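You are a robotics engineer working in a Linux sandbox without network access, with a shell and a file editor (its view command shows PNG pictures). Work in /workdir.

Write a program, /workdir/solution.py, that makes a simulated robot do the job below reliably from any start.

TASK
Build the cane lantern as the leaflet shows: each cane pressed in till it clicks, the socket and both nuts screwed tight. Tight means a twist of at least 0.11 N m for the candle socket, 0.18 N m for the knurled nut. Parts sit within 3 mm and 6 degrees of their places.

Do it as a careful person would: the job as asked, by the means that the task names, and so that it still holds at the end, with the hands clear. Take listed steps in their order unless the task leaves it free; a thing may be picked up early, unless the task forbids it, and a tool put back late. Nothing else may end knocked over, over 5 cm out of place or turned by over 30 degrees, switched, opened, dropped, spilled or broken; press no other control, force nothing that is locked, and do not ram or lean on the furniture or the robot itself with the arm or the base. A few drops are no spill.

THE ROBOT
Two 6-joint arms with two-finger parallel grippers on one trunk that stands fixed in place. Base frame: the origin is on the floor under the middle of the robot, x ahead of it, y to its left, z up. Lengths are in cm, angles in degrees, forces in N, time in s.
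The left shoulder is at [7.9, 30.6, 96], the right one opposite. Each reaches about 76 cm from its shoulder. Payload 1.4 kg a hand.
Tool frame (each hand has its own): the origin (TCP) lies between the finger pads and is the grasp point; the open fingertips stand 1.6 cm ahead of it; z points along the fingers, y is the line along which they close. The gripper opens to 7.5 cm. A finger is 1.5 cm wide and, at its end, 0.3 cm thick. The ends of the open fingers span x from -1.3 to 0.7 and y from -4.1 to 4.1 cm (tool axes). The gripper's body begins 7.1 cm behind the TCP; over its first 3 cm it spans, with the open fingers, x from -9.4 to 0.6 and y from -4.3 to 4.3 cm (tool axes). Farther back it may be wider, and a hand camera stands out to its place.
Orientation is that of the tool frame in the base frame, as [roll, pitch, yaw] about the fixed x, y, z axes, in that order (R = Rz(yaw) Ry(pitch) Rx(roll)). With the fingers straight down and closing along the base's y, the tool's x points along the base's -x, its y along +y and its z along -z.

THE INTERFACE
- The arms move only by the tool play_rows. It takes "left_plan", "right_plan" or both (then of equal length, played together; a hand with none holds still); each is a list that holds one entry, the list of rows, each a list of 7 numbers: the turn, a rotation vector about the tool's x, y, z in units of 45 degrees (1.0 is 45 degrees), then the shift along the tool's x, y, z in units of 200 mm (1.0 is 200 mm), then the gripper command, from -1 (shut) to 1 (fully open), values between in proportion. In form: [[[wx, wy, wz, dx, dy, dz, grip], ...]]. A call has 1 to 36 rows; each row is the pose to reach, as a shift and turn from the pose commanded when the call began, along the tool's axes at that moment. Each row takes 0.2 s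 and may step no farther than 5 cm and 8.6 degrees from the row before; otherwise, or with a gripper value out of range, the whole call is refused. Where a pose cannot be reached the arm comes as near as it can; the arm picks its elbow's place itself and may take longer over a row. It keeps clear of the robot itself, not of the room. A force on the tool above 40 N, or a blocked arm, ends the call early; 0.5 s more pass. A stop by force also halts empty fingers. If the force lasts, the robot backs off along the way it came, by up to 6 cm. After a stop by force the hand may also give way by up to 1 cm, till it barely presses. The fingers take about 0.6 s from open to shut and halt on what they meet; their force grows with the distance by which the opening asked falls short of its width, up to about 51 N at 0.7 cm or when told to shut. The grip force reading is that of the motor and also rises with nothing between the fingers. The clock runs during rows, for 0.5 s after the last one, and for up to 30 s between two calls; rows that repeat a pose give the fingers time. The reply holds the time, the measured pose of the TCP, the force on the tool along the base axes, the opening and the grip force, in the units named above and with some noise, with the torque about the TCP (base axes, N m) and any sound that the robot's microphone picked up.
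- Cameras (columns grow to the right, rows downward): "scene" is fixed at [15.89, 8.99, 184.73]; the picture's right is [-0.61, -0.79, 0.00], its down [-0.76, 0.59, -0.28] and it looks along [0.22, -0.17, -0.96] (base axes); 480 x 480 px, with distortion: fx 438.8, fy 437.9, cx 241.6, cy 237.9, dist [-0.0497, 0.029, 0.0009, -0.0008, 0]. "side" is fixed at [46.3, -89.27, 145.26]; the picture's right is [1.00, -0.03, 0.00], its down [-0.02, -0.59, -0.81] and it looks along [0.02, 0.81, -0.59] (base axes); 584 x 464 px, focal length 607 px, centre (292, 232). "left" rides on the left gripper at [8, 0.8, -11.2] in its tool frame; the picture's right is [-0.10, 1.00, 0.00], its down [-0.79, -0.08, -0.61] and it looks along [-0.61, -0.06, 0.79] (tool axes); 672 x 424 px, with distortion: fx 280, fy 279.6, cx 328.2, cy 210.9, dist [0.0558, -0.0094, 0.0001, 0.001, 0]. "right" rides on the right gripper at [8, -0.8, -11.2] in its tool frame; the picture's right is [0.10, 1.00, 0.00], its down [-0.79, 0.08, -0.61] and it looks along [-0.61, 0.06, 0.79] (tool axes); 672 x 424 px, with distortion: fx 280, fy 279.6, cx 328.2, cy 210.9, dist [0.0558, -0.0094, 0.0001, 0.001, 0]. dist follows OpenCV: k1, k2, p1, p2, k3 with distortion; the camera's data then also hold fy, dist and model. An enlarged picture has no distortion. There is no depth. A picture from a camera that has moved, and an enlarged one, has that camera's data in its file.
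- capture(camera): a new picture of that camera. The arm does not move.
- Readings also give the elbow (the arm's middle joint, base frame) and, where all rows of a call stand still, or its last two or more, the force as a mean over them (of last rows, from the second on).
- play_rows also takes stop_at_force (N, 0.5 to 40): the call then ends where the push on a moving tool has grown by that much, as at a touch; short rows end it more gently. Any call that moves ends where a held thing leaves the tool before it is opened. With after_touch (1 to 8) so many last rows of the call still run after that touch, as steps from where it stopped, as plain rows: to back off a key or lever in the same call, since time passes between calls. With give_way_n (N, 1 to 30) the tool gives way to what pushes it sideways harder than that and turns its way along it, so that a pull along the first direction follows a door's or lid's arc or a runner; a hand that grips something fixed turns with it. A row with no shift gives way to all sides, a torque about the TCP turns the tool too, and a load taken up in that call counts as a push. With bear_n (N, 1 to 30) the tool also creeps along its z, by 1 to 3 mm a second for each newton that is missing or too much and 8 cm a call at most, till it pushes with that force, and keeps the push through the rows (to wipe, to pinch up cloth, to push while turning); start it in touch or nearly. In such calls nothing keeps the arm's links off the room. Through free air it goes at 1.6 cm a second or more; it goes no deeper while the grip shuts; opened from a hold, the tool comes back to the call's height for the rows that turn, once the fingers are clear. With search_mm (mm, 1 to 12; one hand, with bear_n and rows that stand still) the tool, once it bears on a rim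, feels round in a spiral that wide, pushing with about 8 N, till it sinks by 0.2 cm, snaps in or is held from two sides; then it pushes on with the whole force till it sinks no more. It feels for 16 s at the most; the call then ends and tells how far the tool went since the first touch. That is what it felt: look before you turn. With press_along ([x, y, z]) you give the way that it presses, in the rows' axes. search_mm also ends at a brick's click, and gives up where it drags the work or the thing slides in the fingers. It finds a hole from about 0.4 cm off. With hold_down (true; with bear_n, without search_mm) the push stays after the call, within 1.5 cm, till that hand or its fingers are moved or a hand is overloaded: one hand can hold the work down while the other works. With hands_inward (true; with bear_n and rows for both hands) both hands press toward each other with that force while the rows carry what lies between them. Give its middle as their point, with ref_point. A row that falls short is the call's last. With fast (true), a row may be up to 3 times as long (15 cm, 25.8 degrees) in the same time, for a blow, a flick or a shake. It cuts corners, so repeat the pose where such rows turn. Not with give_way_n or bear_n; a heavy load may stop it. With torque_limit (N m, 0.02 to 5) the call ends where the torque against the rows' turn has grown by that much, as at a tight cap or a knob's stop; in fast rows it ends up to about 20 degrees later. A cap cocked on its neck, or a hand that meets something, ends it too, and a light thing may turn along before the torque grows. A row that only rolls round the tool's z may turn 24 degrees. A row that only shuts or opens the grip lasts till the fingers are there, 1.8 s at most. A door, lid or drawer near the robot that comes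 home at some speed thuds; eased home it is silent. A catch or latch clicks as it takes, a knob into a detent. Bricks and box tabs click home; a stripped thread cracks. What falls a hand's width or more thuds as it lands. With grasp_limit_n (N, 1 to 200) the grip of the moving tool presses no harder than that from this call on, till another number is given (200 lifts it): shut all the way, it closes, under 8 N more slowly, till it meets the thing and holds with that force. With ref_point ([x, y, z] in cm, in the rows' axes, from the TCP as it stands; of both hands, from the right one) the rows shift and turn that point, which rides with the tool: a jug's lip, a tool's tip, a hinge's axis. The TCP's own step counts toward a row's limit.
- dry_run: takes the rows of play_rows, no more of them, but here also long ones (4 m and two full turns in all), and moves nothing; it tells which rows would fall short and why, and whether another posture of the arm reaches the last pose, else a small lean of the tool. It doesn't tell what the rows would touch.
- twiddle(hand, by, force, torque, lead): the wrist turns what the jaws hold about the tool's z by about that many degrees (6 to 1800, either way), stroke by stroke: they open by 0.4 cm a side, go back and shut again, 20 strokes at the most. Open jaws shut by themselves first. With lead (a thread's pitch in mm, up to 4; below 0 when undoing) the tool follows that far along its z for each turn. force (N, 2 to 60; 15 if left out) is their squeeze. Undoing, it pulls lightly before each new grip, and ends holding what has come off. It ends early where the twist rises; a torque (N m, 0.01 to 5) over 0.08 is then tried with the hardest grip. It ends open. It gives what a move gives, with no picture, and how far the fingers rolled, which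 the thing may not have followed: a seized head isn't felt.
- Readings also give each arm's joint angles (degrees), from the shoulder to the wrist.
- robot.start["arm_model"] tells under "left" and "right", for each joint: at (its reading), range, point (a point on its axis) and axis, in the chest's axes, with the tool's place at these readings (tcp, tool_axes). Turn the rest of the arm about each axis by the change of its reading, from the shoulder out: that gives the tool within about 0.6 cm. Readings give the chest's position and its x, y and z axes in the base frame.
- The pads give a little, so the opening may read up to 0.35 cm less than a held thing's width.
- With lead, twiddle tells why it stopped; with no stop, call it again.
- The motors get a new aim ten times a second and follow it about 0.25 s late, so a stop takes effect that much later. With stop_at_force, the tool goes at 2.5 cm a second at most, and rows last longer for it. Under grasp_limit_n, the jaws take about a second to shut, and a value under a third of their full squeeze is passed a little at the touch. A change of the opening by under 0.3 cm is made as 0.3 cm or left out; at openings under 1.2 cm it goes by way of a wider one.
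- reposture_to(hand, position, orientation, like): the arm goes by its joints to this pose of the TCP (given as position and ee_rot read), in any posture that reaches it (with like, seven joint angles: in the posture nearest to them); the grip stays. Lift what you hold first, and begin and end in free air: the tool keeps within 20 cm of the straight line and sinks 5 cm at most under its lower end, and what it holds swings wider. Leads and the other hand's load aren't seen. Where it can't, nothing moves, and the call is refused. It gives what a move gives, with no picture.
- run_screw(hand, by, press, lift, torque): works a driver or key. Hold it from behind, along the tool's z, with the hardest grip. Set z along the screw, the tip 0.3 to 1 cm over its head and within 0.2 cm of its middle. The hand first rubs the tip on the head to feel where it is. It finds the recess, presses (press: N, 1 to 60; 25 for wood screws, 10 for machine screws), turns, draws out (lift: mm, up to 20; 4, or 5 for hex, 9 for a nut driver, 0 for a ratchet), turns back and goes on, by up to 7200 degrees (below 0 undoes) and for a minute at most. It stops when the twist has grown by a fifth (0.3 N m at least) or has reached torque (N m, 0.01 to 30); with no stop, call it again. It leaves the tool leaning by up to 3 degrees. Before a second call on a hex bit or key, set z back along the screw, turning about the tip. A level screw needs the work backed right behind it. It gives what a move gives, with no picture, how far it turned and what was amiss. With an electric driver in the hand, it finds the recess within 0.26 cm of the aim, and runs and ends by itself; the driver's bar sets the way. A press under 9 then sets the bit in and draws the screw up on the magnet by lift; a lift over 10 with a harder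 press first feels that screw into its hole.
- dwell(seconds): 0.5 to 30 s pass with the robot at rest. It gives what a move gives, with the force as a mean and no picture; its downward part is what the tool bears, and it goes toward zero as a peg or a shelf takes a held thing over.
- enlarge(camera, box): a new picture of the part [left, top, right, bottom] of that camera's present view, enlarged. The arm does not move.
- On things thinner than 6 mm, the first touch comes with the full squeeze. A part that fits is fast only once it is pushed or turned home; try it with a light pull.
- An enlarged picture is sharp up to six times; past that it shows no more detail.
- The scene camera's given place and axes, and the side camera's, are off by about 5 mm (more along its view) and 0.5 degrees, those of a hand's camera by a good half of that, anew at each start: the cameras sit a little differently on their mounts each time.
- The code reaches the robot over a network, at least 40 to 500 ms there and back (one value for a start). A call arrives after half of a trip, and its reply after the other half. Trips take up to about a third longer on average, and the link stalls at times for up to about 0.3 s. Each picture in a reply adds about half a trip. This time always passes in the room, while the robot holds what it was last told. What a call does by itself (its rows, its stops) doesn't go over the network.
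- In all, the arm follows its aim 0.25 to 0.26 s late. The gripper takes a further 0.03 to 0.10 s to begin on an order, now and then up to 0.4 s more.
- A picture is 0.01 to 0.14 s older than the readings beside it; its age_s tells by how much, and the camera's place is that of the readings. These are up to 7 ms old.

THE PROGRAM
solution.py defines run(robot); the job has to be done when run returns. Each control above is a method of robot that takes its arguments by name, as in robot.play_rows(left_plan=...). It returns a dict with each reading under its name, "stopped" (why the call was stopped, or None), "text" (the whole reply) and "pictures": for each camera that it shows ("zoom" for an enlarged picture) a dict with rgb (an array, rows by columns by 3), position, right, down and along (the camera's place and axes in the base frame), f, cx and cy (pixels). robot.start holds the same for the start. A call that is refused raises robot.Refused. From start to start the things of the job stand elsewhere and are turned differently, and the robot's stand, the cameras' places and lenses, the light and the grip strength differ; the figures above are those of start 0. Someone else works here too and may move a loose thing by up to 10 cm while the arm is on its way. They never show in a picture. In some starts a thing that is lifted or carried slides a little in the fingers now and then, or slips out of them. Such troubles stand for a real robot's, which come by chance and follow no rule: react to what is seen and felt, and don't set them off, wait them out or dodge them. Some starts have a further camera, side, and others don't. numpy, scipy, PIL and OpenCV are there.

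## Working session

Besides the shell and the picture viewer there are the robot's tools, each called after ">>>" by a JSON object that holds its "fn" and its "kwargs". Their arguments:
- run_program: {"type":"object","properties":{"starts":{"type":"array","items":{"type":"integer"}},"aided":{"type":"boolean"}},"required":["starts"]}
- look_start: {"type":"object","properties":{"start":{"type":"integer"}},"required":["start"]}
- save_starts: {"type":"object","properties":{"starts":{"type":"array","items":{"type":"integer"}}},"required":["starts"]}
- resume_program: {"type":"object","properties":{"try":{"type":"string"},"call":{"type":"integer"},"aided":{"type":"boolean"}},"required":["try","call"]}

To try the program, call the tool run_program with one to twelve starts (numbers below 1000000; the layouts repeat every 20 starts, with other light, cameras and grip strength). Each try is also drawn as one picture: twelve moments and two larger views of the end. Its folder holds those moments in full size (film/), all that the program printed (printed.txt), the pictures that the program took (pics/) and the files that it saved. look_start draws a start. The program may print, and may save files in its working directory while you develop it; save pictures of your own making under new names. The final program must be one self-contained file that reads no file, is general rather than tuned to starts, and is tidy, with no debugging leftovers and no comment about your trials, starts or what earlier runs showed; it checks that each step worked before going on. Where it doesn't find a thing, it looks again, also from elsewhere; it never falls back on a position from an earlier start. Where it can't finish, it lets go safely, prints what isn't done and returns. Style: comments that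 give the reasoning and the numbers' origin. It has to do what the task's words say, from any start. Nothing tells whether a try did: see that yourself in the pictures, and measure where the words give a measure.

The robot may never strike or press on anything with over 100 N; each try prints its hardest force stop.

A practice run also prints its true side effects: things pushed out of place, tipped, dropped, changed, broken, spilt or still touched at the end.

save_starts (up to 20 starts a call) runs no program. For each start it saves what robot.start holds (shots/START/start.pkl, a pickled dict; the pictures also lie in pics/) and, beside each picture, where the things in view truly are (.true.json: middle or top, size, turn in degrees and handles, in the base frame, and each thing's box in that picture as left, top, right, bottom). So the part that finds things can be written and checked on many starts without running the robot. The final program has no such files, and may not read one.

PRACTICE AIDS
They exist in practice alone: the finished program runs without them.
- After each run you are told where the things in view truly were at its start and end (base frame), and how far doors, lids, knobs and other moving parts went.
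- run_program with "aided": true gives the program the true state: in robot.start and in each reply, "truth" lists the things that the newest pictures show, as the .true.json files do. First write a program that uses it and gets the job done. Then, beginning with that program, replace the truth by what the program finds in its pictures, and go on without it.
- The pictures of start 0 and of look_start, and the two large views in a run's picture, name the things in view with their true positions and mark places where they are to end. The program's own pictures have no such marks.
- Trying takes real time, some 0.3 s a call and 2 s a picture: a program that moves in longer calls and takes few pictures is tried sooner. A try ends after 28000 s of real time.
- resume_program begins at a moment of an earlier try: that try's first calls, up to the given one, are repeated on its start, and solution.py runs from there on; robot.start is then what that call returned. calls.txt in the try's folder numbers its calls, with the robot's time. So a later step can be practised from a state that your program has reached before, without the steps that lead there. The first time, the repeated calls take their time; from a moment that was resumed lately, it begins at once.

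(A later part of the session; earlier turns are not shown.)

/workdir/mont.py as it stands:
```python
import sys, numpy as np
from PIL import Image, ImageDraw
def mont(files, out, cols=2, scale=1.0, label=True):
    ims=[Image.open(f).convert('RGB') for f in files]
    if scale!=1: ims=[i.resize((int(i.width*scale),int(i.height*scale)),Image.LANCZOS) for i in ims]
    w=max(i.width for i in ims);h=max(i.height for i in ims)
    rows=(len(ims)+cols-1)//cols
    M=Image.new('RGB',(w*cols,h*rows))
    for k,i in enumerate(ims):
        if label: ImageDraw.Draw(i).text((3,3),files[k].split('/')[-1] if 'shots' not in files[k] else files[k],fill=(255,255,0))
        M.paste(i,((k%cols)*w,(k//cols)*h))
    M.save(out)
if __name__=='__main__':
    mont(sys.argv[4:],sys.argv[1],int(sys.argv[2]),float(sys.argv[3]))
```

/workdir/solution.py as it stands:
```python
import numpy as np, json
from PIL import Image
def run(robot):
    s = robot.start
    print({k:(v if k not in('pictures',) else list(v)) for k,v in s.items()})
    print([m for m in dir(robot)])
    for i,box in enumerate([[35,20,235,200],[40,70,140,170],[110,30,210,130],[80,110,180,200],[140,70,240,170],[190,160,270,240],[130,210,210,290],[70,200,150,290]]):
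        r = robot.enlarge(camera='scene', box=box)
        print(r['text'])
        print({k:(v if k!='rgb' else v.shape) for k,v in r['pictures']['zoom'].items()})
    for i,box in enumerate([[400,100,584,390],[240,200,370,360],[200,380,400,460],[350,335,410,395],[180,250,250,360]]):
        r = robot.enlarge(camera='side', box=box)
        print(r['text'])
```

View /workdir/tmp/a.png

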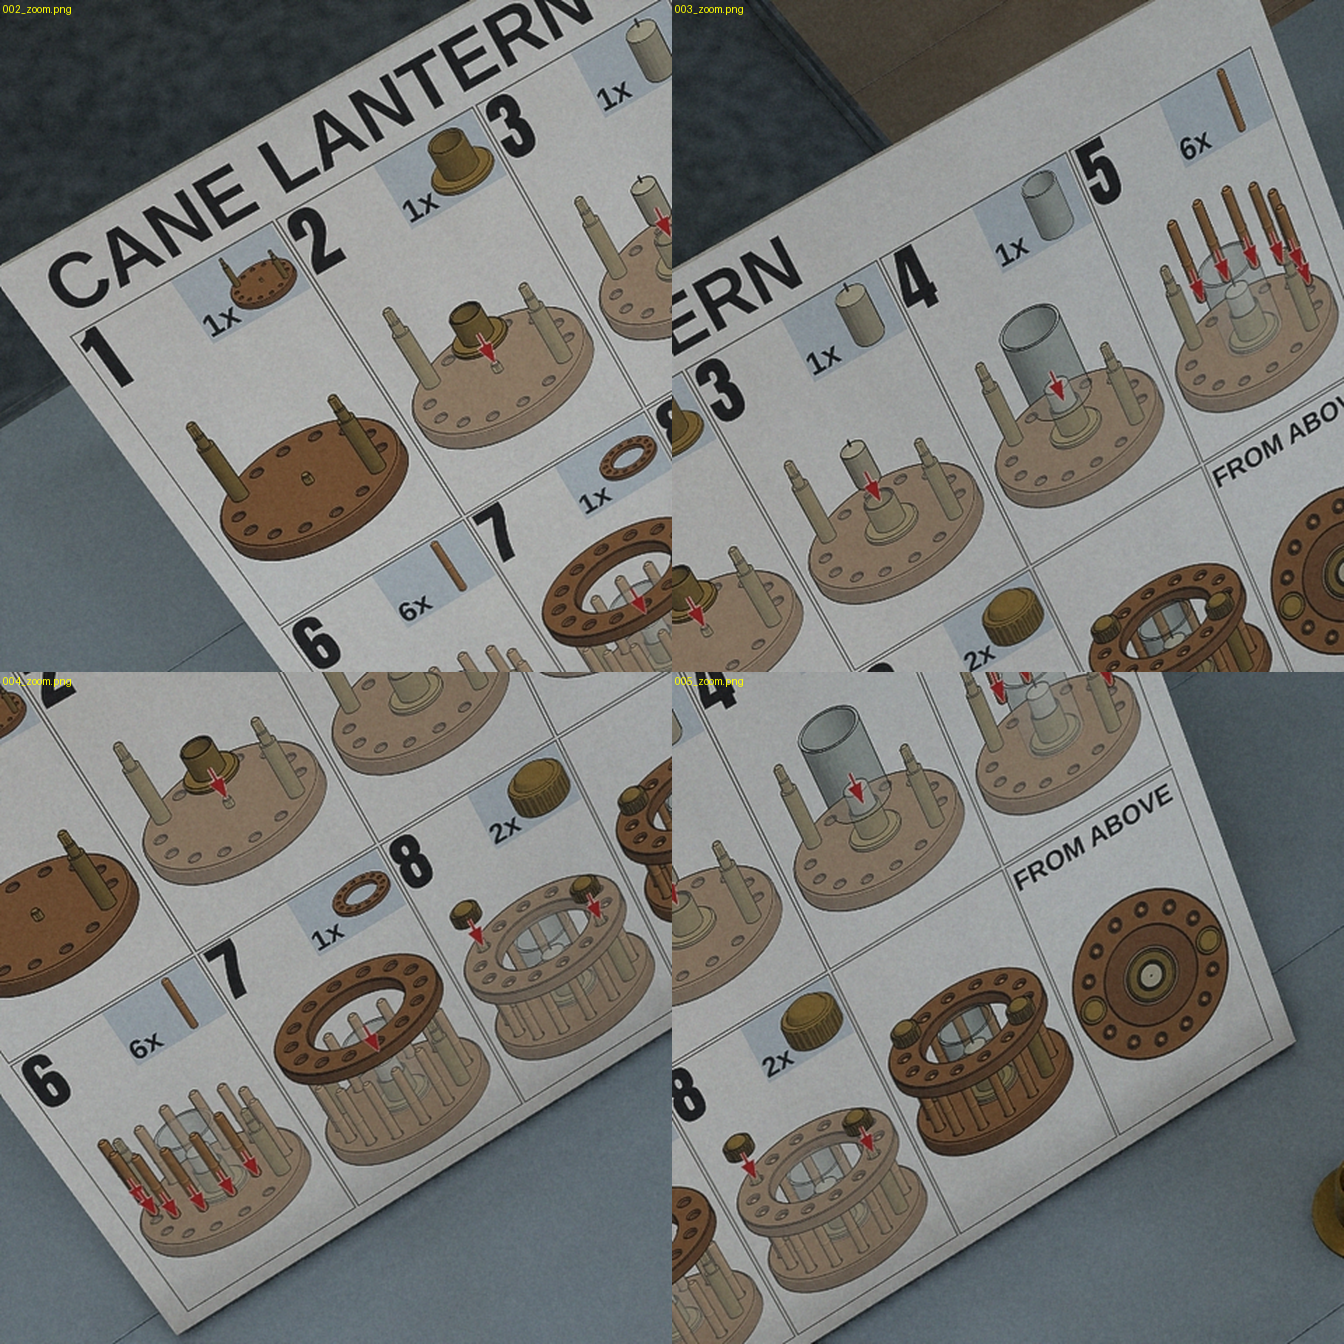

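View /workdir/tmp/b.png

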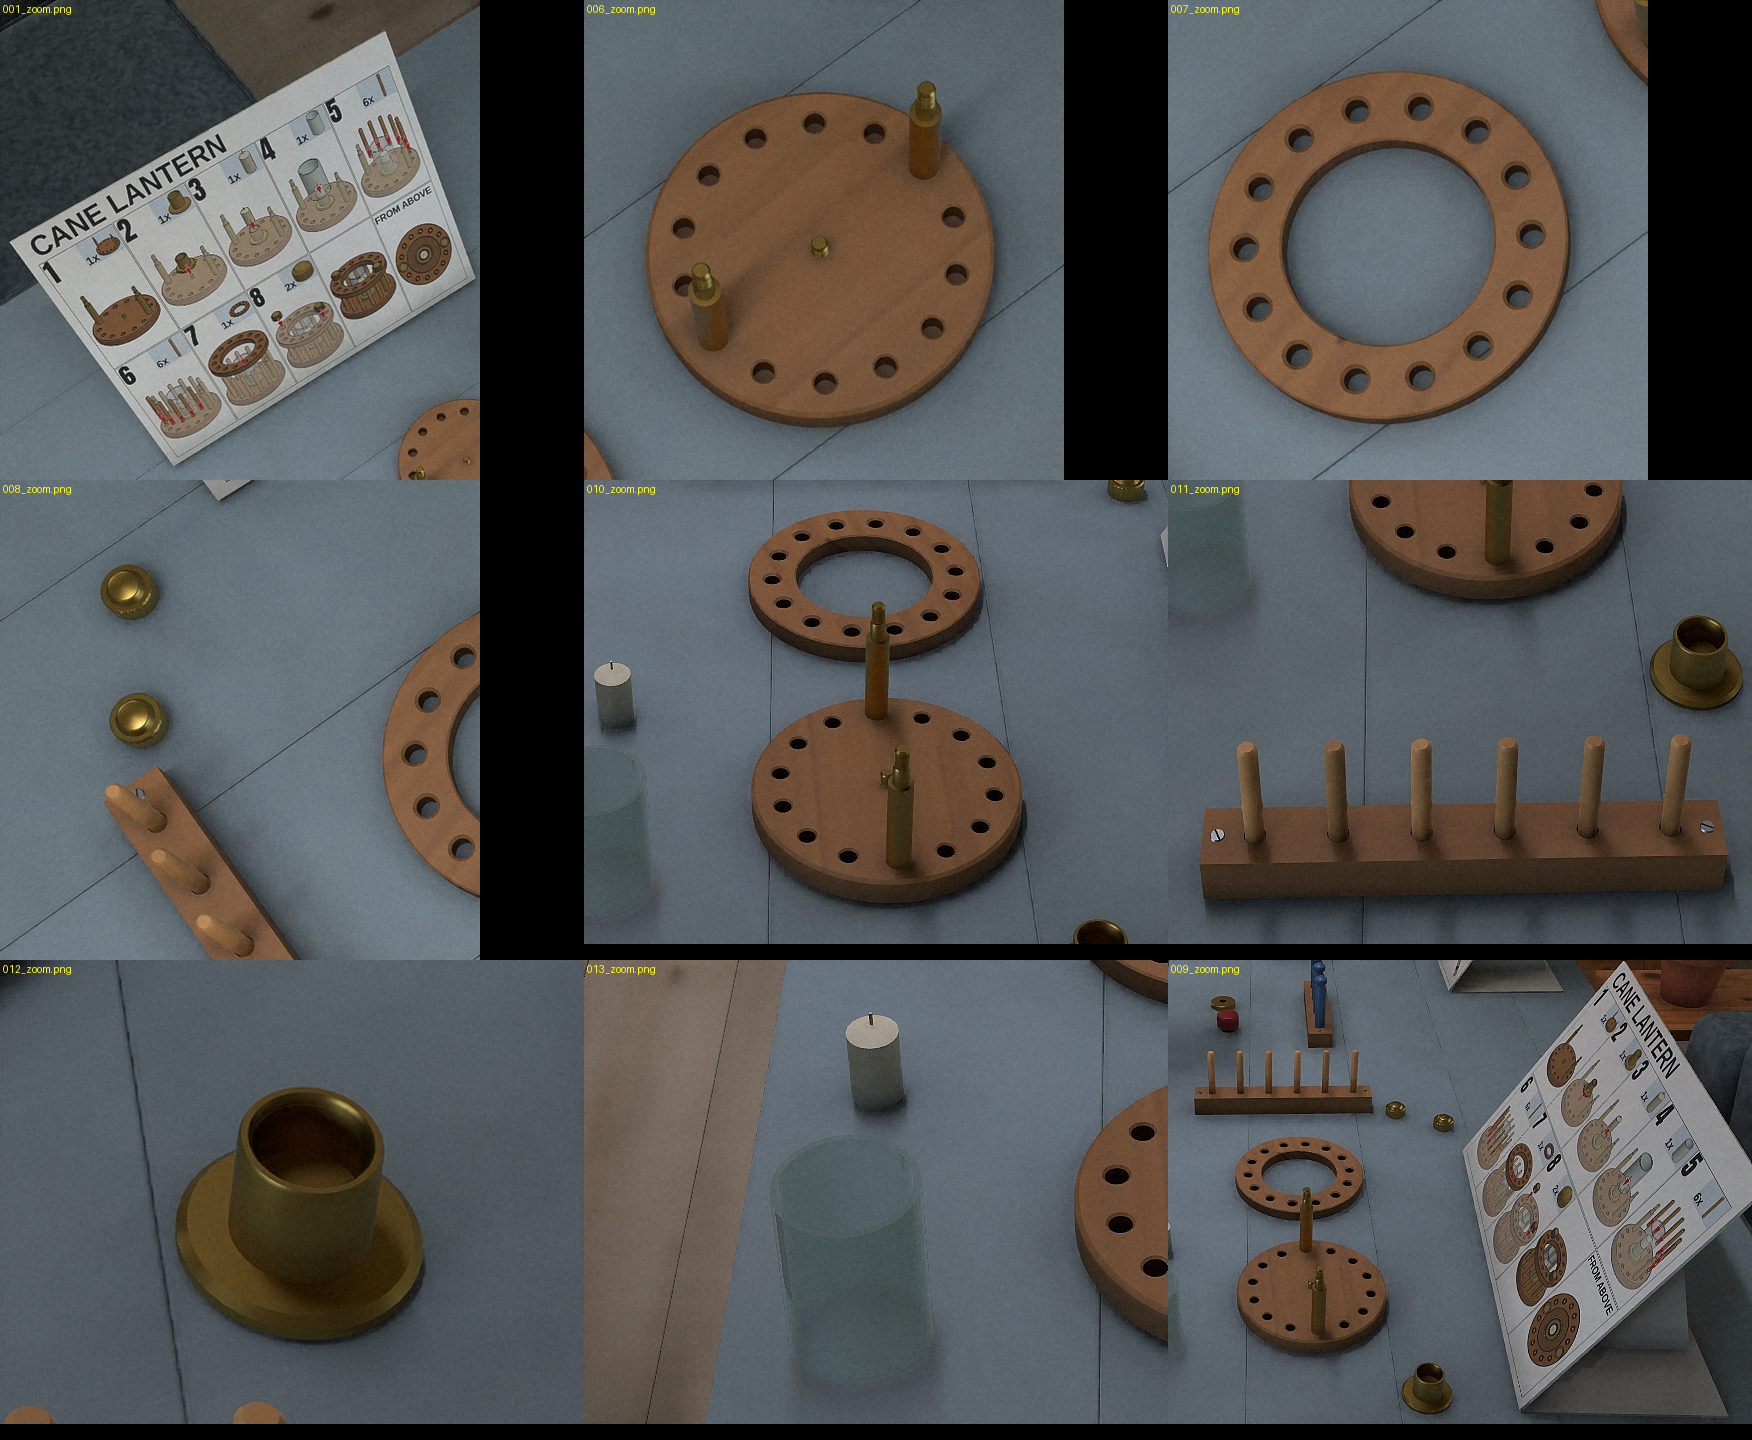

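```bash
cd /workdir; python3 mont.py tmp/a.png 4 1 $(for i in 0 1 2 3 4 5 6 7 8 9 10 11; do echo shots/$i/pics/000_scene.png; done); python3 mont.py tmp/b.png 4 1 $(for i in 12 13 14 15 16 17 18 19; do echo shots/$i/pics/000_scene.png; done)
python3 - <<'EOF'
import json,pickle,glob
for i in range(20):
    s=pickle.load(open(f'shots/{i}/start.pkl','rb'))
    T={}
    for f in glob.glob(f'shots/{i}/pics/*.true.json'):
        for t in json.load(open(f))['things']:
            T[(t['name'],tuple(t['centre']))]=t
    print(i,list(s['pictures']),s['left_position'],s['right_position'],s['chest position'], s['pictures']['scene']['position'], s['pictures']['scene']['f'])
    print('   ','; '.join(f"{k[0].split()[-1]} {k[1]} {t['yaw']:.0f}" for k,t in T.items() if 'cane' not in k[0]))
    c=sorted(k[1] for k in T if 'cane' in k[0]); 
    print('   canes',len(c),c[0],c[1],c[-2],c[-1], set(tuple(t['size']) for t in T.values()) if i<2 else '')
EOF
```

```text
0 ['scene', 'right', 'left', 'side'] [30.67, 38.81, 96.16] [19.62, -52.39, 102.45] [0.01, 0.01, 96.0] [ 15.89   8.99 184.73] 438.8
    foot (51.2, -14.7, 79.0) 93; candle (34.9, -6.6, 75.9) 107; glass (35.3, -20.3, 77.8) 59; ring (50.6, 6.3, 74.7) -74; socket (61.5, -27.8, 75.5) -55
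   canes 11 (39.5, -39.0, 78.7) (39.5, 23.0, 78.7) (54.7, 23.0, 78.7) (58.5, 23.0, 78.7) {(2.2, 2.2, 3.9), (15.6, 15.6, 10.0), (15.6, 15.6, 1.4), (5.6, 5.6, 7.6), (0.9, 0.9, 8.2), (4.8, 4.8, 3.0)}
1 ['scene', 'right', 'left', 'side'] [28.59, 42.82, 95.95] [31.36, -23.96, 96.21] [-0.01, -0.01, 96.01] [ 34.9   32.39 176.27] 414.2
    foot (51.3, -3.6, 79.0) -24; candle (57.0, -22.1, 75.9) 54; glass (67.4, -5.3, 77.8) 1; ring (45.5, 20.4, 74.7) -178; socket (34.7, -16.7, 75.5) -163
   canes 11 (39.5, -29.0, 78.7) (39.5, 33.0, 78.7) (54.7, 33.0, 78.7) (58.5, 33.0, 78.7) {(2.2, 2.2, 3.9), (15.6, 15.6, 10.0), (15.6, 15.6, 1.4), (5.6, 5.6, 7.6), (0.9, 0.9, 8.2), (4.8, 4.8, 3.0)}
2 ['scene', 'right', 'left', 'side'] [27.91, 44.0, 99.8] [30.11, -13.75, 96.16] [-0.0, -0.01, 96.0] [ 36.75 -17.14 183.88] 377.4
    foot (53.2, 1.5, 79.0) 5; candle (47.2, -39.2, 75.9) -145; glass (77.6, -25.2, 77.8) 21; ring (38.2, 21.6, 74.7) -14; socket (50.3, -12.6, 75.5) -38
   canes 11 (39.5, -29.0, 78.7) (39.5, 33.0, 78.7) (54.7, 33.0, 78.7) (58.5, 33.0, 78.7) 
3 ['scene', 'right', 'left', 'side'] [30.45, 38.22, 99.28] [32.18, -35.63, 102.99] [-0.01, -0.01, 95.99] [ 41.13   4.28 187.65] 423.4
    foot (50.3, -11.6, 79.0) -107; candle (28.7, -7.9, 75.9) 103; glass (48.3, -30.0, 77.8) 99; ring (44.7, 10.2, 74.7) -81; socket (30.9, -22.6, 75.5) -147
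   canes 11 (34.5, -39.0, 78.7) (34.5, 23.0, 78.7) (49.7, 23.0, 78.7) (53.5, 23.0, 78.7) 
4 ['scene', 'right', 'left', 'side'] [26.86, 45.31, 99.37] [25.43, -47.58, 96.07] [-0.03, 0.0, 96.0] [ 44.1   15.59 194.05] 413.5
    foot (50.5, 5.4, 79.0) 34; candle (34.5, 9.2, 75.9) 40; glass (60.1, -29.7, 77.8) -117; ring (38.1, 28.1, 74.7) -70; socket (36.6, -29.2, 75.5) -47
   canes 11 (34.5, -19.0, 78.7) (34.5, 43.0, 78.7) (49.7, 43.0, 78.7) (53.5, 43.0, 78.7) 
5 ['scene', 'right', 'left', 'side'] [27.06, 45.07, 99.35] [25.34, -47.65, 99.36] [0.01, 0.01, 95.99] [ 27.51  21.73 184.42] 434.3
    foot (52.9, 0.9, 79.0) -93; candle (58.4, -22.6, 75.9) 48; glass (48.3, -12.7, 77.8) -12; ring (42.7, 20.9, 74.7) -84; socket (37.7, 5.9, 75.5) -76
   canes 11 (39.5, -29.0, 78.7) (39.5, 33.0, 78.7) (54.7, 33.0, 78.7) (58.5, 33.0, 78.7) 
6 ['scene', 'right', 'left', 'side'] [29.33, 40.97, 96.02] [26.62, -58.24, 96.19] [0.0, 0.0, 96.01] [ 10.97 -23.84 183.22] 443.4
    foot (60.4, -16.3, 79.0) -175; candle (46.0, -14.2, 75.9) -165; glass (39.0, -43.7, 77.8) -145; ring (56.9, 12.3, 74.7) 50; socket (39.0, -3.7, 75.5) -86
   canes 11 (39.5, -34.0, 78.7) (39.5, 28.0, 78.7) (54.7, 28.0, 78.7) (58.5, 28.0, 78.7) 
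7 ['scene', 'right', 'left', 'side'] [35.07, 18.12, 96.15] [26.09, -46.44, 98.17] [-0.02, 0.01, 96.0] [ 31.92   2.97 187.36] 372.3
    foot (63.1, -4.2, 79.0) -84; candle (41.3, -10.5, 75.9) 122; glass (41.7, -28.8, 77.8) -131; ring (47.8, 28.5, 74.7) -60; socket (39.7, 2.5, 75.5) -81
   canes 11 (39.5, -19.0, 78.7) (39.5, 43.0, 78.7) (54.7, 43.0, 78.7) (58.5, 43.0, 78.7) 
8 ['scene', 'right', 'left', 'side'] [29.64, 40.44, 95.97] [33.16, -29.52, 96.19] [0.01, -0.0, 96.01] [ 17.73  27.93 176.34] 424.5
    foot (47.6, -6.7, 79.0) 90; candle (44.2, -23.9, 75.9) 68; glass (62.5, -21.3, 77.8) 66; ring (41.6, 14.9, 74.7) -77; socket (36.9, -23.8, 75.5) 134
   canes 11 (39.5, -34.0, 78.7) (39.5, 28.0, 78.7) (54.7, 28.0, 78.7) (58.5, 28.0, 78.7) 
9 ['scene', 'right', 'left', 'side'] [29.24, 41.31, 99.29] [21.99, -50.43, 99.38] [-0.01, -0.01, 95.99] [ 27.13   3.21 188.75] 372.4
    foot (49.0, -5.1, 79.0) -78; candle (41.1, -25.1, 75.9) -176; glass (64.1, 2.7, 77.8) -30; ring (43.0, 15.0, 74.7) -90; socket (54.3, -20.6, 75.5) -34
   canes 11 (39.5, -34.0, 78.7) (39.5, 28.0, 78.7) (54.7, 28.0, 78.7) (58.5, 28.0, 78.7) 
10 ['scene', 'right', 'left', 'side'] [30.4, 38.6, 95.82] [26.38, -29.24, 96.21] [-0.01, 0.0, 96.0] [ 27.77   8.77 183.97] 449.7
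    foot (52.7, -12.8, 79.0) -30; candle (67.4, -29.5, 75.9) 67; glass (61.9, 3.6, 77.8) -151; ring (42.6, 10.0, 74.7) 96; socket (31.8, -17.9, 75.5) 70
   canes 11 (34.5, -39.0, 78.7) (34.5, 23.0, 78.7) (49.7, 23.0, 78.7) (53.5, 23.0, 78.7) 
11 ['scene', 'right', 'left', 'side'] [31.3, 11.66, 99.54] [24.29, -48.53, 99.7] [0.01, -0.02, 96.01] [ 30.21   9.18 183.39] 429.6
    foot (53.9, 2.4, 79.0) -88; candle (67.3, 2.4, 75.9) 14; glass (51.9, -35.3, 77.8) -154; ring (41.2, 21.8, 74.7) -89; socket (49.3, -14.7, 75.5) -66
   canes 11 (39.5, -29.0, 78.7) (39.5, 33.0, 78.7) (54.7, 33.0, 78.7) (58.5, 33.0, 78.7) 
12 ['scene', 'right', 'left', 'side'] [29.01, 41.52, 95.99] [22.33, -50.49, 99.92] [0.01, -0.01, 96.0] [ 15.84  20.15 180.89] 472.9
    foot (53.4, -2.8, 79.0) -178; candle (49.9, -25.8, 75.9) 125; glass (38.1, -20.3, 77.8) -146; ring (46.1, 16.3, 74.7) -84; socket (50.1, -18.9, 75.5) 53
   canes 11 (34.5, -34.0, 78.7) (34.5, 28.0, 78.7) (49.7, 28.0, 78.7) (53.5, 28.0, 78.7) 
13 ['scene', 'right', 'left', 'side'] [34.02, 19.98, 96.17] [27.66, -44.34, 99.09] [0.0, 0.01, 96.01] [ -8.34  20.16 213.9 ] 607.5
    foot (35.6, 12.0, 79.0) 0; candle (52.3, -19.0, 75.9) 100; glass (56.4, -27.8, 77.8) 36; ring (34.3, 29.8, 74.7) -88; socket (30.6, -9.1, 75.5) 91
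   canes 11 (29.5, -19.0, 78.7) (29.5, 43.0, 78.7) (44.7, 43.0, 78.7) (48.5, 43.0, 78.7) 
14 ['scene', 'right', 'left', 'side'] [30.64, 37.77, 96.18] [27.2, -28.22, 96.23] [0.0, -0.0, 96.0] [ 28.49 -18.77 187.13] 392.0
    foot (53.4, -9.3, 79.0) 103; candle (48.7, -26.8, 75.9) -82; glass (73.1, -5.5, 77.8) -49; ring (50.4, 10.2, 74.7) -85; socket (45.9, -49.7, 75.5) 99
   canes 11 (44.5, -39.0, 78.7) (44.5, 23.0, 78.7) (59.7, 23.0, 78.7) (63.5, 23.0, 78.7) 
15 ['scene', 'right', 'left', 'side'] [28.0, 43.56, 95.98] [32.58, -22.34, 96.2] [0.0, -0.02, 96.0] [ 26.7   15.47 182.99] 372.7
    foot (45.6, 2.1, 79.0) -86; candle (57.8, -1.1, 75.9) -176; glass (63.0, -8.2, 77.8) 113; ring (44.0, 20.0, 74.7) -90; socket (54.0, -18.3, 75.5) 49
   canes 11 (39.5, -29.0, 78.7) (39.5, 33.0, 78.7) (54.7, 33.0, 78.7) (58.5, 33.0, 78.7) 
16 ['scene', 'right', 'left', 'side'] [30.31, 39.0, 96.06] [19.95, -52.05, 96.14] [-0.01, -0.0, 95.99] [ 22.84 -27.64 186.32] 454.4
    foot (55.5, -14.1, 79.0) -94; candle (52.8, -48.5, 75.9) -66; glass (56.2, -30.2, 77.8) -46; ring (49.0, 9.4, 74.7) -63; socket (40.2, -24.5, 75.5) -158
   canes 11 (44.5, -39.0, 78.7) (44.5, 23.0, 78.7) (59.7, 23.0, 78.7) (63.5, 23.0, 78.7) 
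17 ['scene', 'right', 'left', 'side'] [31.39, 11.25, 99.44] [23.97, -48.84, 99.36] [0.01, 0.0, 95.98] [ 32.28  -3.27 185.91] 388.1
    foot (47.9, 1.2, 79.0) -99; candle (71.7, 7.4, 75.9) -56; glass (51.4, -17.5, 77.8) 70; ring (42.4, 20.7, 74.7) -84; socket (37.6, -14.4, 75.5) -128
   canes 11 (39.5, -29.0, 78.7) (39.5, 33.0, 78.7) (54.7, 33.0, 78.7) (58.5, 33.0, 78.7) 
18 ['scene', 'right', 'left', 'side'] [27.01, 45.26, 96.17] [25.36, -47.7, 96.1] [-0.02, 0.01, 96.0] [ 27.8    3.56 187.26] 344.1
    foot (48.0, 4.0, 79.0) -83; candle (58.9, -33.6, 75.9) 89; glass (68.3, 1.9, 77.8) 155; ring (47.0, 23.7, 74.7) -96; socket (51.3, -14.7, 75.5) -141
   canes 11 (44.5, -24.0, 78.7) (44.5, 38.0, 78.7) (59.7, 38.0, 78.7) (63.5, 38.0, 78.7) 
19 ['scene', 'right', 'left', 'side'] [35.12, 18.0, 96.17] [26.65, -45.7, 96.04] [0.0, -0.0, 96.0] [  5.81   8.36 221.47] 491.2
    foot (51.1, 8.8, 79.0) -160; candle (27.4, -24.3, 75.9) 18; glass (28.4, 17.9, 77.8) 21; ring (36.7, 31.0, 74.7) -89; socket (56.8, -13.7, 75.5) 115
   canes 11 (29.5, -19.0, 78.7) (29.5, 43.0, 78.7) (44.7, 43.0, 78.7) (48.5, 43.0, 78.7) 
```

View /workdir/tmp/a.png

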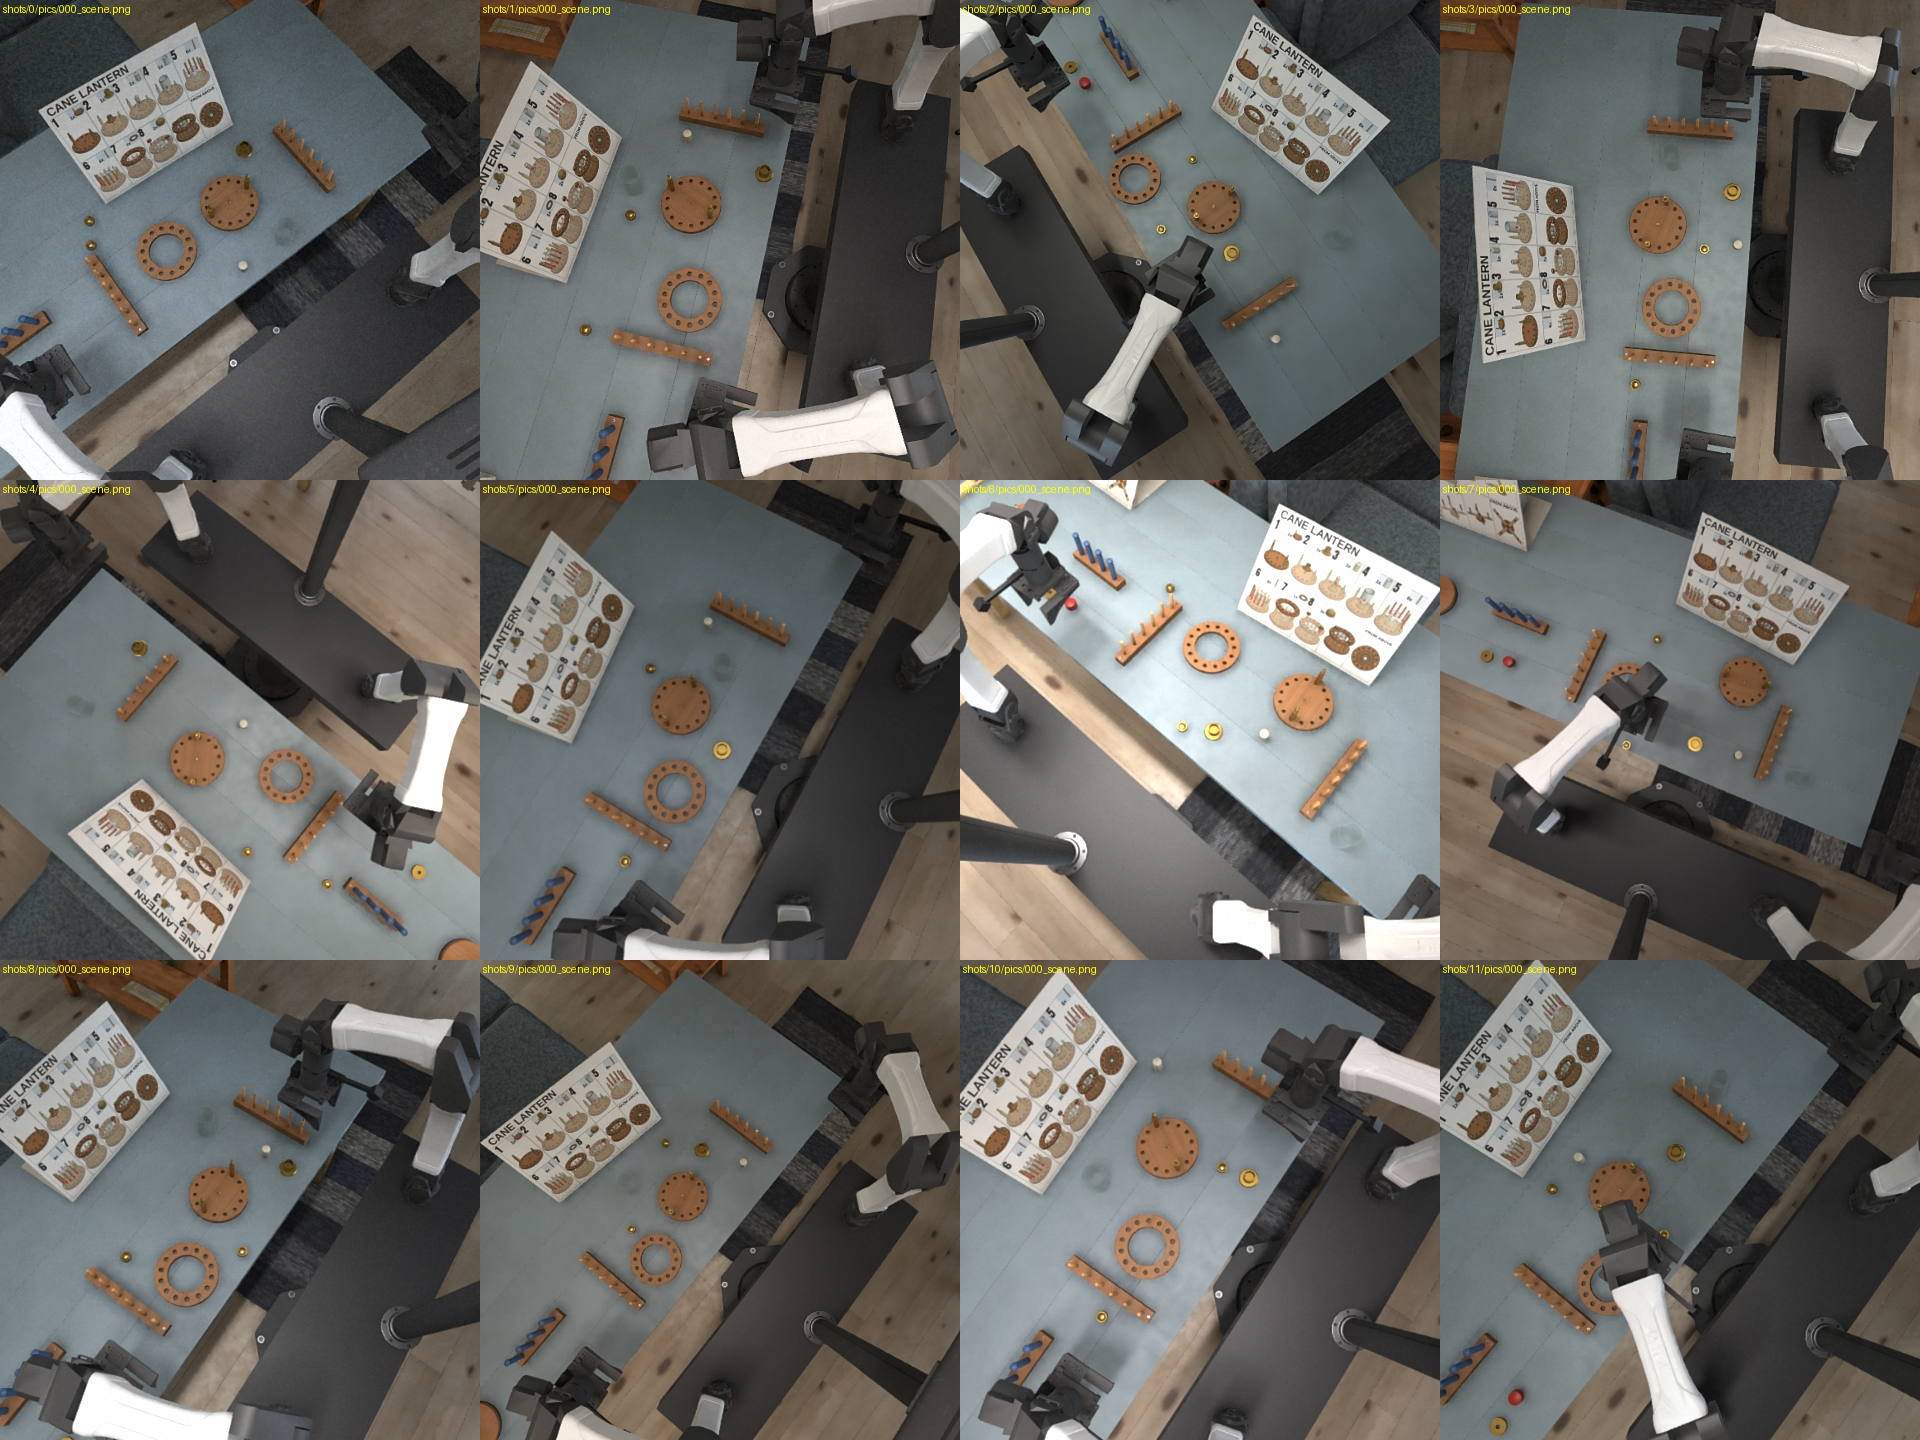

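View /workdir/tmp/b.png

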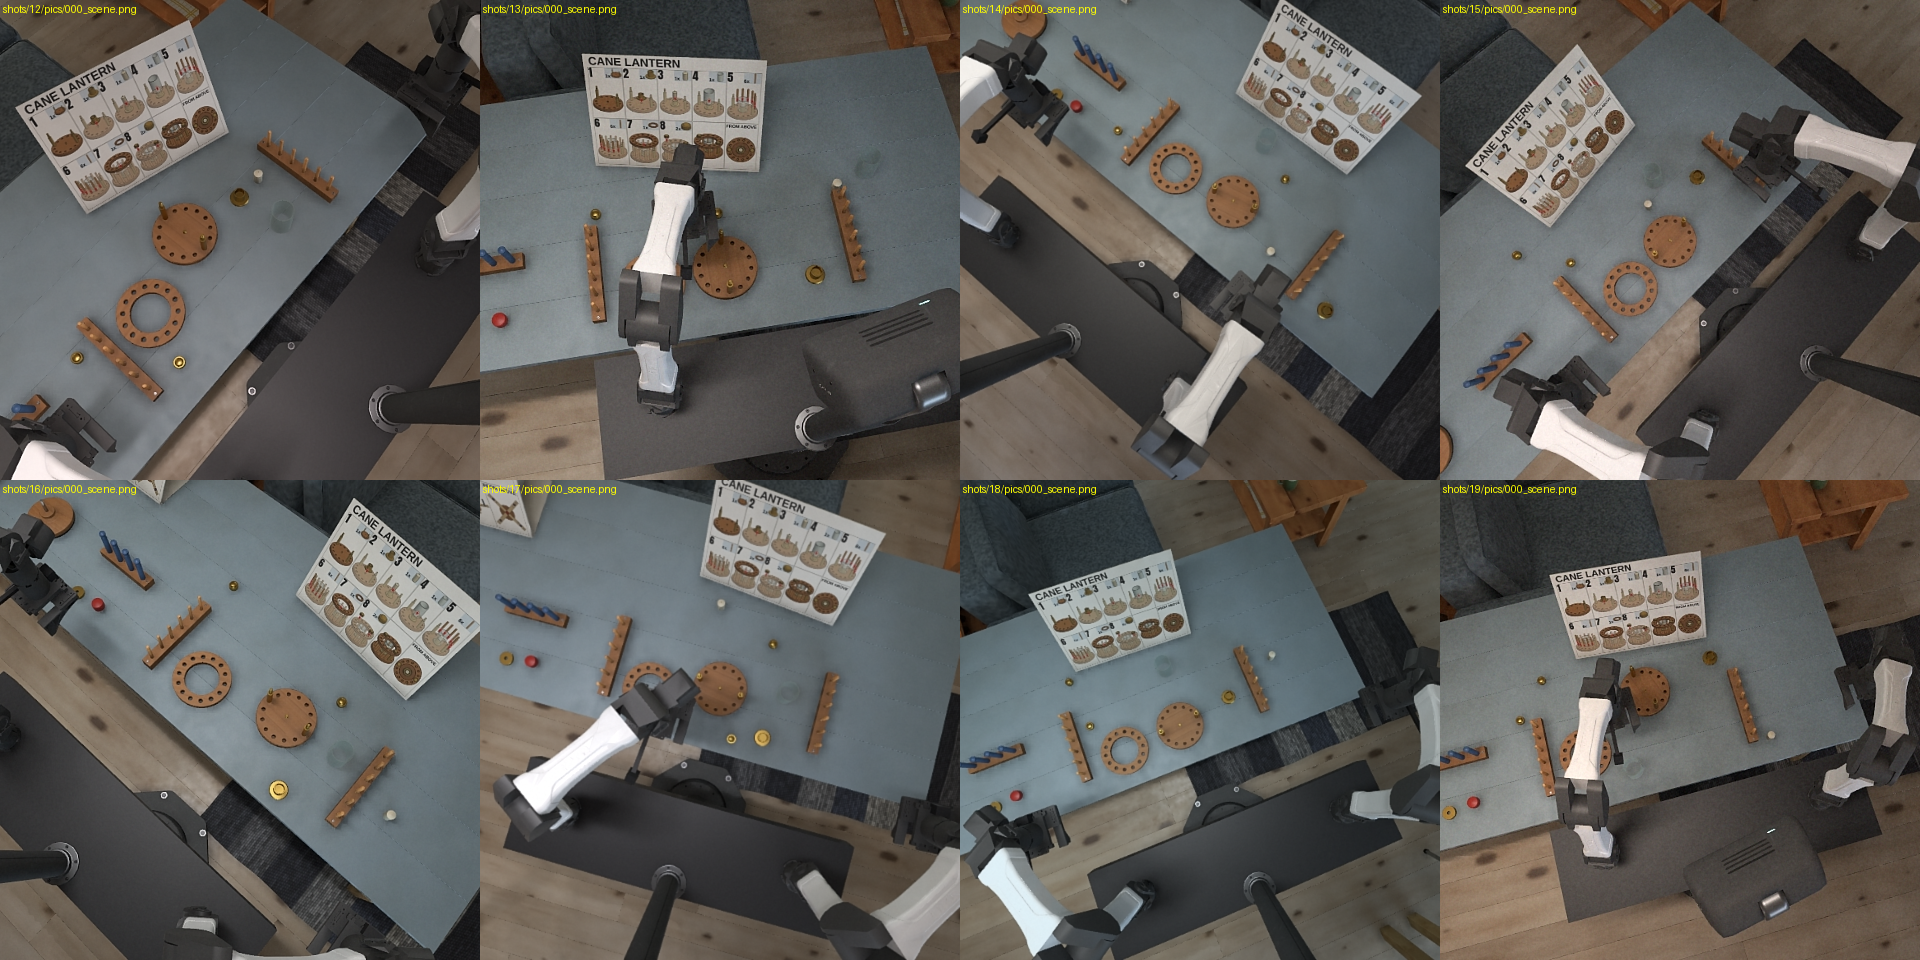

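```bash
cd /workdir; cat > kin.py <<'EOF'
import numpy as np
from scipy.spatial.transform import Rotation as Rot
def rv(v): return Rot.from_rotvec(v).as_matrix()
def rlog(R): return Rot.from_matrix(R).as_rotvec()
def rpy(a): return Rot.from_euler('xyz',a,degrees=True).as_matrix()
def Rz(d): return rv([0,0,np.radians(d)])
def Ry(d): return rv([0,np.radians(d),0])
def Rx(d): return rv([np.radians(d),0,0])
IDX=[0,1,3,4,5,6]
class Kin:
    def __init__(s,start,hand):
        m=start['arm_model'][hand]
        C=np.array(start['chest axes']).T; c=np.array(start['chest position'])
        s.q0=np.array(m['at'])[IDX]; s.rng=np.array(m['range'])[IDX]
        s.pt=np.array(m['point'])[IDX]@C.T+c; s.ax=np.array(m['axis'])[IDX]@C.T
        s.ax/=np.linalg.norm(s.ax,axis=1)[:,None]
        s.p0=C@np.array(m['tcp'])+c; s.R0=Rot.from_matrix(C@np.array(m['tool_axes']).T).as_matrix()
    def fk(s,q,jac=False):
        R=np.eye(3);t=np.zeros(3);A=[];P=[]
        for i in range(6):
            A.append(R@s.ax[i]);P.append(R@s.pt[i]+t)
            Q=rv(s.ax[i]*np.radians(q[i]-s.q0[i]))
            t=t+R@(s.pt[i]-Q@s.pt[i]);R=R@Q
        p=R@s.p0+t;R=R@s.R0
        if not jac: return p,R
        A=np.array(A);P=np.array(P)
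        return p,R,np.vstack([np.cross(A,p-P).T,A.T]),P
    def ik(s,p,R,q=None,it=60):
        q=np.array(s.q0 if q is None else q,float)
        for k in range(it):
            p1,R1,J,_=s.fk(q,True)
            e=np.r_[p-p1,20*rlog(R@R1.T)];J=J.copy();J[3:]*=20
            if np.linalg.norm(e)<1e-3:break
            d=np.degrees(np.linalg.solve(J.T@J+0.3*np.eye(6),J.T@e))
            d*=min(1,20/np.abs(d).max())
            q=np.clip(q+d,s.rng[:,0],s.rng[:,1])
        return q,np.linalg.norm(e)
def tool_R(yaw,pitch=0):
    "fingers point down, leaning by pitch toward the heading yaw (the way the camera looks)"
    return Rz(yaw)@Ry(-pitch)@np.diag([-1.,1,-1])
EOF
cat > t1.py <<'EOF'
from kin import *
import pickle
s=pickle.load(open('shots/0/start.pkl','rb'))
K=Kin(s,'right')
print(K.fk(K.q0))
for z in (77,82,92,100):
  for pitch in (0,10,20,30,45,60):
    out=[]
    for yaw in (0,45,90,110):
        ok=[]
        for d in np.arange(15,82,1.):
            q,e=K.ik(np.array([6+d,-30,z]),tool_R(yaw,pitch),[0,30,100,50,90,yaw*0.9])
            if e<0.05: ok.append(d)
        out.append((min(ok),max(ok)) if ok else None)
    print(z,pitch,[(int(o[0]),int(o[1])) if o else None for o in out])
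print(K.ik(np.array([52,-30,82]),tool_R(0,0)),K.ik(np.array([42,-30,82]),tool_R(40,0)))
EOF
python3 t1.py
```

```text
(array([ 19.629052, -52.367856, 102.46    ]), array([[-9.99991695e-01,  3.93830811e-03, -1.04846475e-03],
       [ 3.96051613e-03,  9.99747993e-01, -2.20967041e-02],
       [ 9.61176900e-04, -2.21006731e-02, -9.99755288e-01]]))
77 0 [(15, 49), (15, 50), (15, 53), None]
77 10 [(15, 53), (15, 53), (15, 53), None]
77 20 [(15, 57), (15, 56), (15, 53), None]
77 30 [(18, 61), (15, 59), (15, 52), None]
77 45 [(25, 67), (16, 63), (23, 51), None]
77 60 [(31, 72), (15, 66), (46, 48), None]
82 0 [(15, 48), (15, 49), (15, 52), None]
82 10 [(15, 52), (15, 52), (15, 52), None]
82 20 [(15, 56), (15, 55), (15, 52), None]
82 30 [(15, 61), (15, 58), (15, 52), None]
82 45 [(22, 67), (15, 62), (23, 50), None]
82 60 [(29, 72), (15, 66), (46, 46), None]
92 0 [(15, 44), (15, 45), (15, 48), None]
92 10 [(15, 49), (15, 49), (15, 48), None]
92 20 [(15, 53), (15, 52), (15, 47), None]
92 30 [(15, 58), (15, 55), (15, 47), None]
92 45 [(15, 65), (15, 60), (23, 44), None]
92 60 [(17, 70), (15, 65), None, None]
100 0 [(15, 35), (15, 36), (15, 39), None]
100 10 [(15, 43), (15, 42), (15, 39), None]
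100 20 [(15, 49), (15, 47), (17, 38), None]
100 30 [(15, 54), (15, 51), (21, 35), None]
100 45 [(15, 61), (15, 56), None, None]
100 60 [(15, 68), (16, 62), None, None]
(array([ 1.40735349e-02,  6.18979460e+01,  4.73449052e+01,  7.07569329e+01,
        9.00029841e+01, -1.52916650e-02]), np.float64(0.00045375843307254925)) (array([  4.11745818,  34.87308013,  96.34068869,  48.78723472,
        90.00163283, -35.9119094 ]), np.float64(1.1111120387612764e-05))
```

```bash
cd /workdir; cat > exp1.py <<'EOF'
import pickle,time
class Bot:
    def __init__(s,robot):
        s.r=robot;s.last=robot.start;s.log=[]
        s.K={h:Kin(robot.start,h) for h in('left','right')} if 'arm_model' in robot.start else None
        s.cmd={h:s.pose(h) for h in('left','right')}
        s.grip={'left':1.,'right':1.}
    def pose(s,h): return np.array(s.last[h+'_position']),rpy(s.last[h+'_ee_rot'])
    def q(s,h): return np.array(s.last[h+'_joint angles'])[IDX]
    def call(s,name,**k):
        t=time.time();r=getattr(s.r,name)(**k)
        if 'left_position' in r: s.last=r
        e={a:b for a,b in r.items() if a!='pictures'};e['pics']={c:{a:b for a,b in p.items() if a!='rgb'} for c,p in r.get('pictures',{}).items()}
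        s.log.append((name,k,e,time.time()-t,dict(s.cmd)))
        return r
    def rows(s,h,poses,**k):
        p0,R0=s.cmd[h]
        rows=[list(map(float,np.r_[rlog(R0.T@R)/np.radians(45),R0.T@(p-p0)/20,s.grip[h]])) for p,R in poses]
        s.cmd[h]=poses[-1]
        return s.call('play_rows',**{h+'_plan':[rows]},**k)
    def go(s,h,p,R,step=3,astep=6,hold=1,**k):
        p0,R0=s.cmd[h];p=np.array(p,float);w=rlog(R0.T@R)
        n=int(max(1,np.ceil(np.linalg.norm(p-p0)/step),np.ceil(np.degrees(np.linalg.norm(w))/astep)))
        P=[(p0+(p-p0)*i/n,R0@rv(w*i/n)) for i in range(1,n+1)]+[(p,R)]*hold
        for i in range(0,len(P),36): r=s.rows(h,P[i:i+36],**k)
        return r
    def show(s,h,tag=''):
        p,R=s.pose(h);pc,Rc=s.cmd[h];qc,_=s.K[h].ik(pc,Rc,s.q(h))
        print(tag,'t',s.last['time'],'dp',np.round(p-pc,2),'dR',np.round(np.degrees(rlog(R@Rc.T)),1),'dq',np.round(s.q(h)-qc,2),'F',s.last[h+'_contact_force'],'M',s.last[h+'_moment'],'rt %.2f'%s.log[-1][3],s.last['stopped'])
def run(robot):
    b=Bot(robot);h='right'
    F=np.array([51.2,-14.7,0])
    r=b.go(h,[35,-35,96],tool_R(0));print(r['text'],r.keys(),list(r['pictures']));b.show(h)
    r=b.go(h,[46,-16,92],tool_R(20));b.show(h)
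    r=b.call('capture',camera=h);print(r['text'],r.keys(),b.log[-1][3])
    r=b.call('enlarge',camera=h,box=[200,80,460,244]);print(r['text'],r.keys(),b.log[-1][3])
    r=b.call('dwell',seconds=1);print(r['text']);b.show(h)
    for d in ([.2,0,0],[.2,0,0],[.2,0,0],[.2,0,0],[-.2,0,0],[-.2,0,0],[-.2,0,0],[-.2,0,0],[-.2,0,0],[-.2,0,0],[0,.2,0],[0,.2,0],[0,.2,0],[0,.2,0],[0,.2,0],[0,.2,0],[0,-.2,0],[0,-.2,0],[0,-.2,0],[0,-.2,0],[0,-.2,0],[0,-.2,0],[0,-.2,0],[0,0,.3],[0,0,.3],[0,0,.3],[0,0,.3],[0,0,.3],[0,0,-.3],[0,0,-.3],[0,0,-.3],[0,0,-.3],[0,0,-.3]):
        b.go(h,b.cmd[h][0]+d,b.cmd[h][1]);b.show(h,str(d)+str(b.last['right_position']))
    r=b.call('dry_run',right_plan=[[[0,0,0,-1.5,0,0,1]]]);print(r['text'],r.keys())
    b.grip[h]=-1;b.go(h,*b.cmd[h],hold=4);b.show(h);b.call('capture',camera=h)
    b.call('capture',camera='side');b.call('capture',camera='scene')
    b.call('enlarge',camera='side',box=[180,20,400,260])
    b.grip[h]=1;b.go(h,*b.cmd[h],hold=4);b.show(h)
    b.call('enlarge',camera='side',box=[180,20,400,260])
    b.go(h,b.cmd[h][0],tool_R(90));b.show(h)
    b.call('enlarge',camera='side',box=[180,20,400,260])
    pickle.dump(b.log,open('log.pkl','wb'))
EOF
cat kin.py exp1.py > solution.py
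```

```text
(no output)
```

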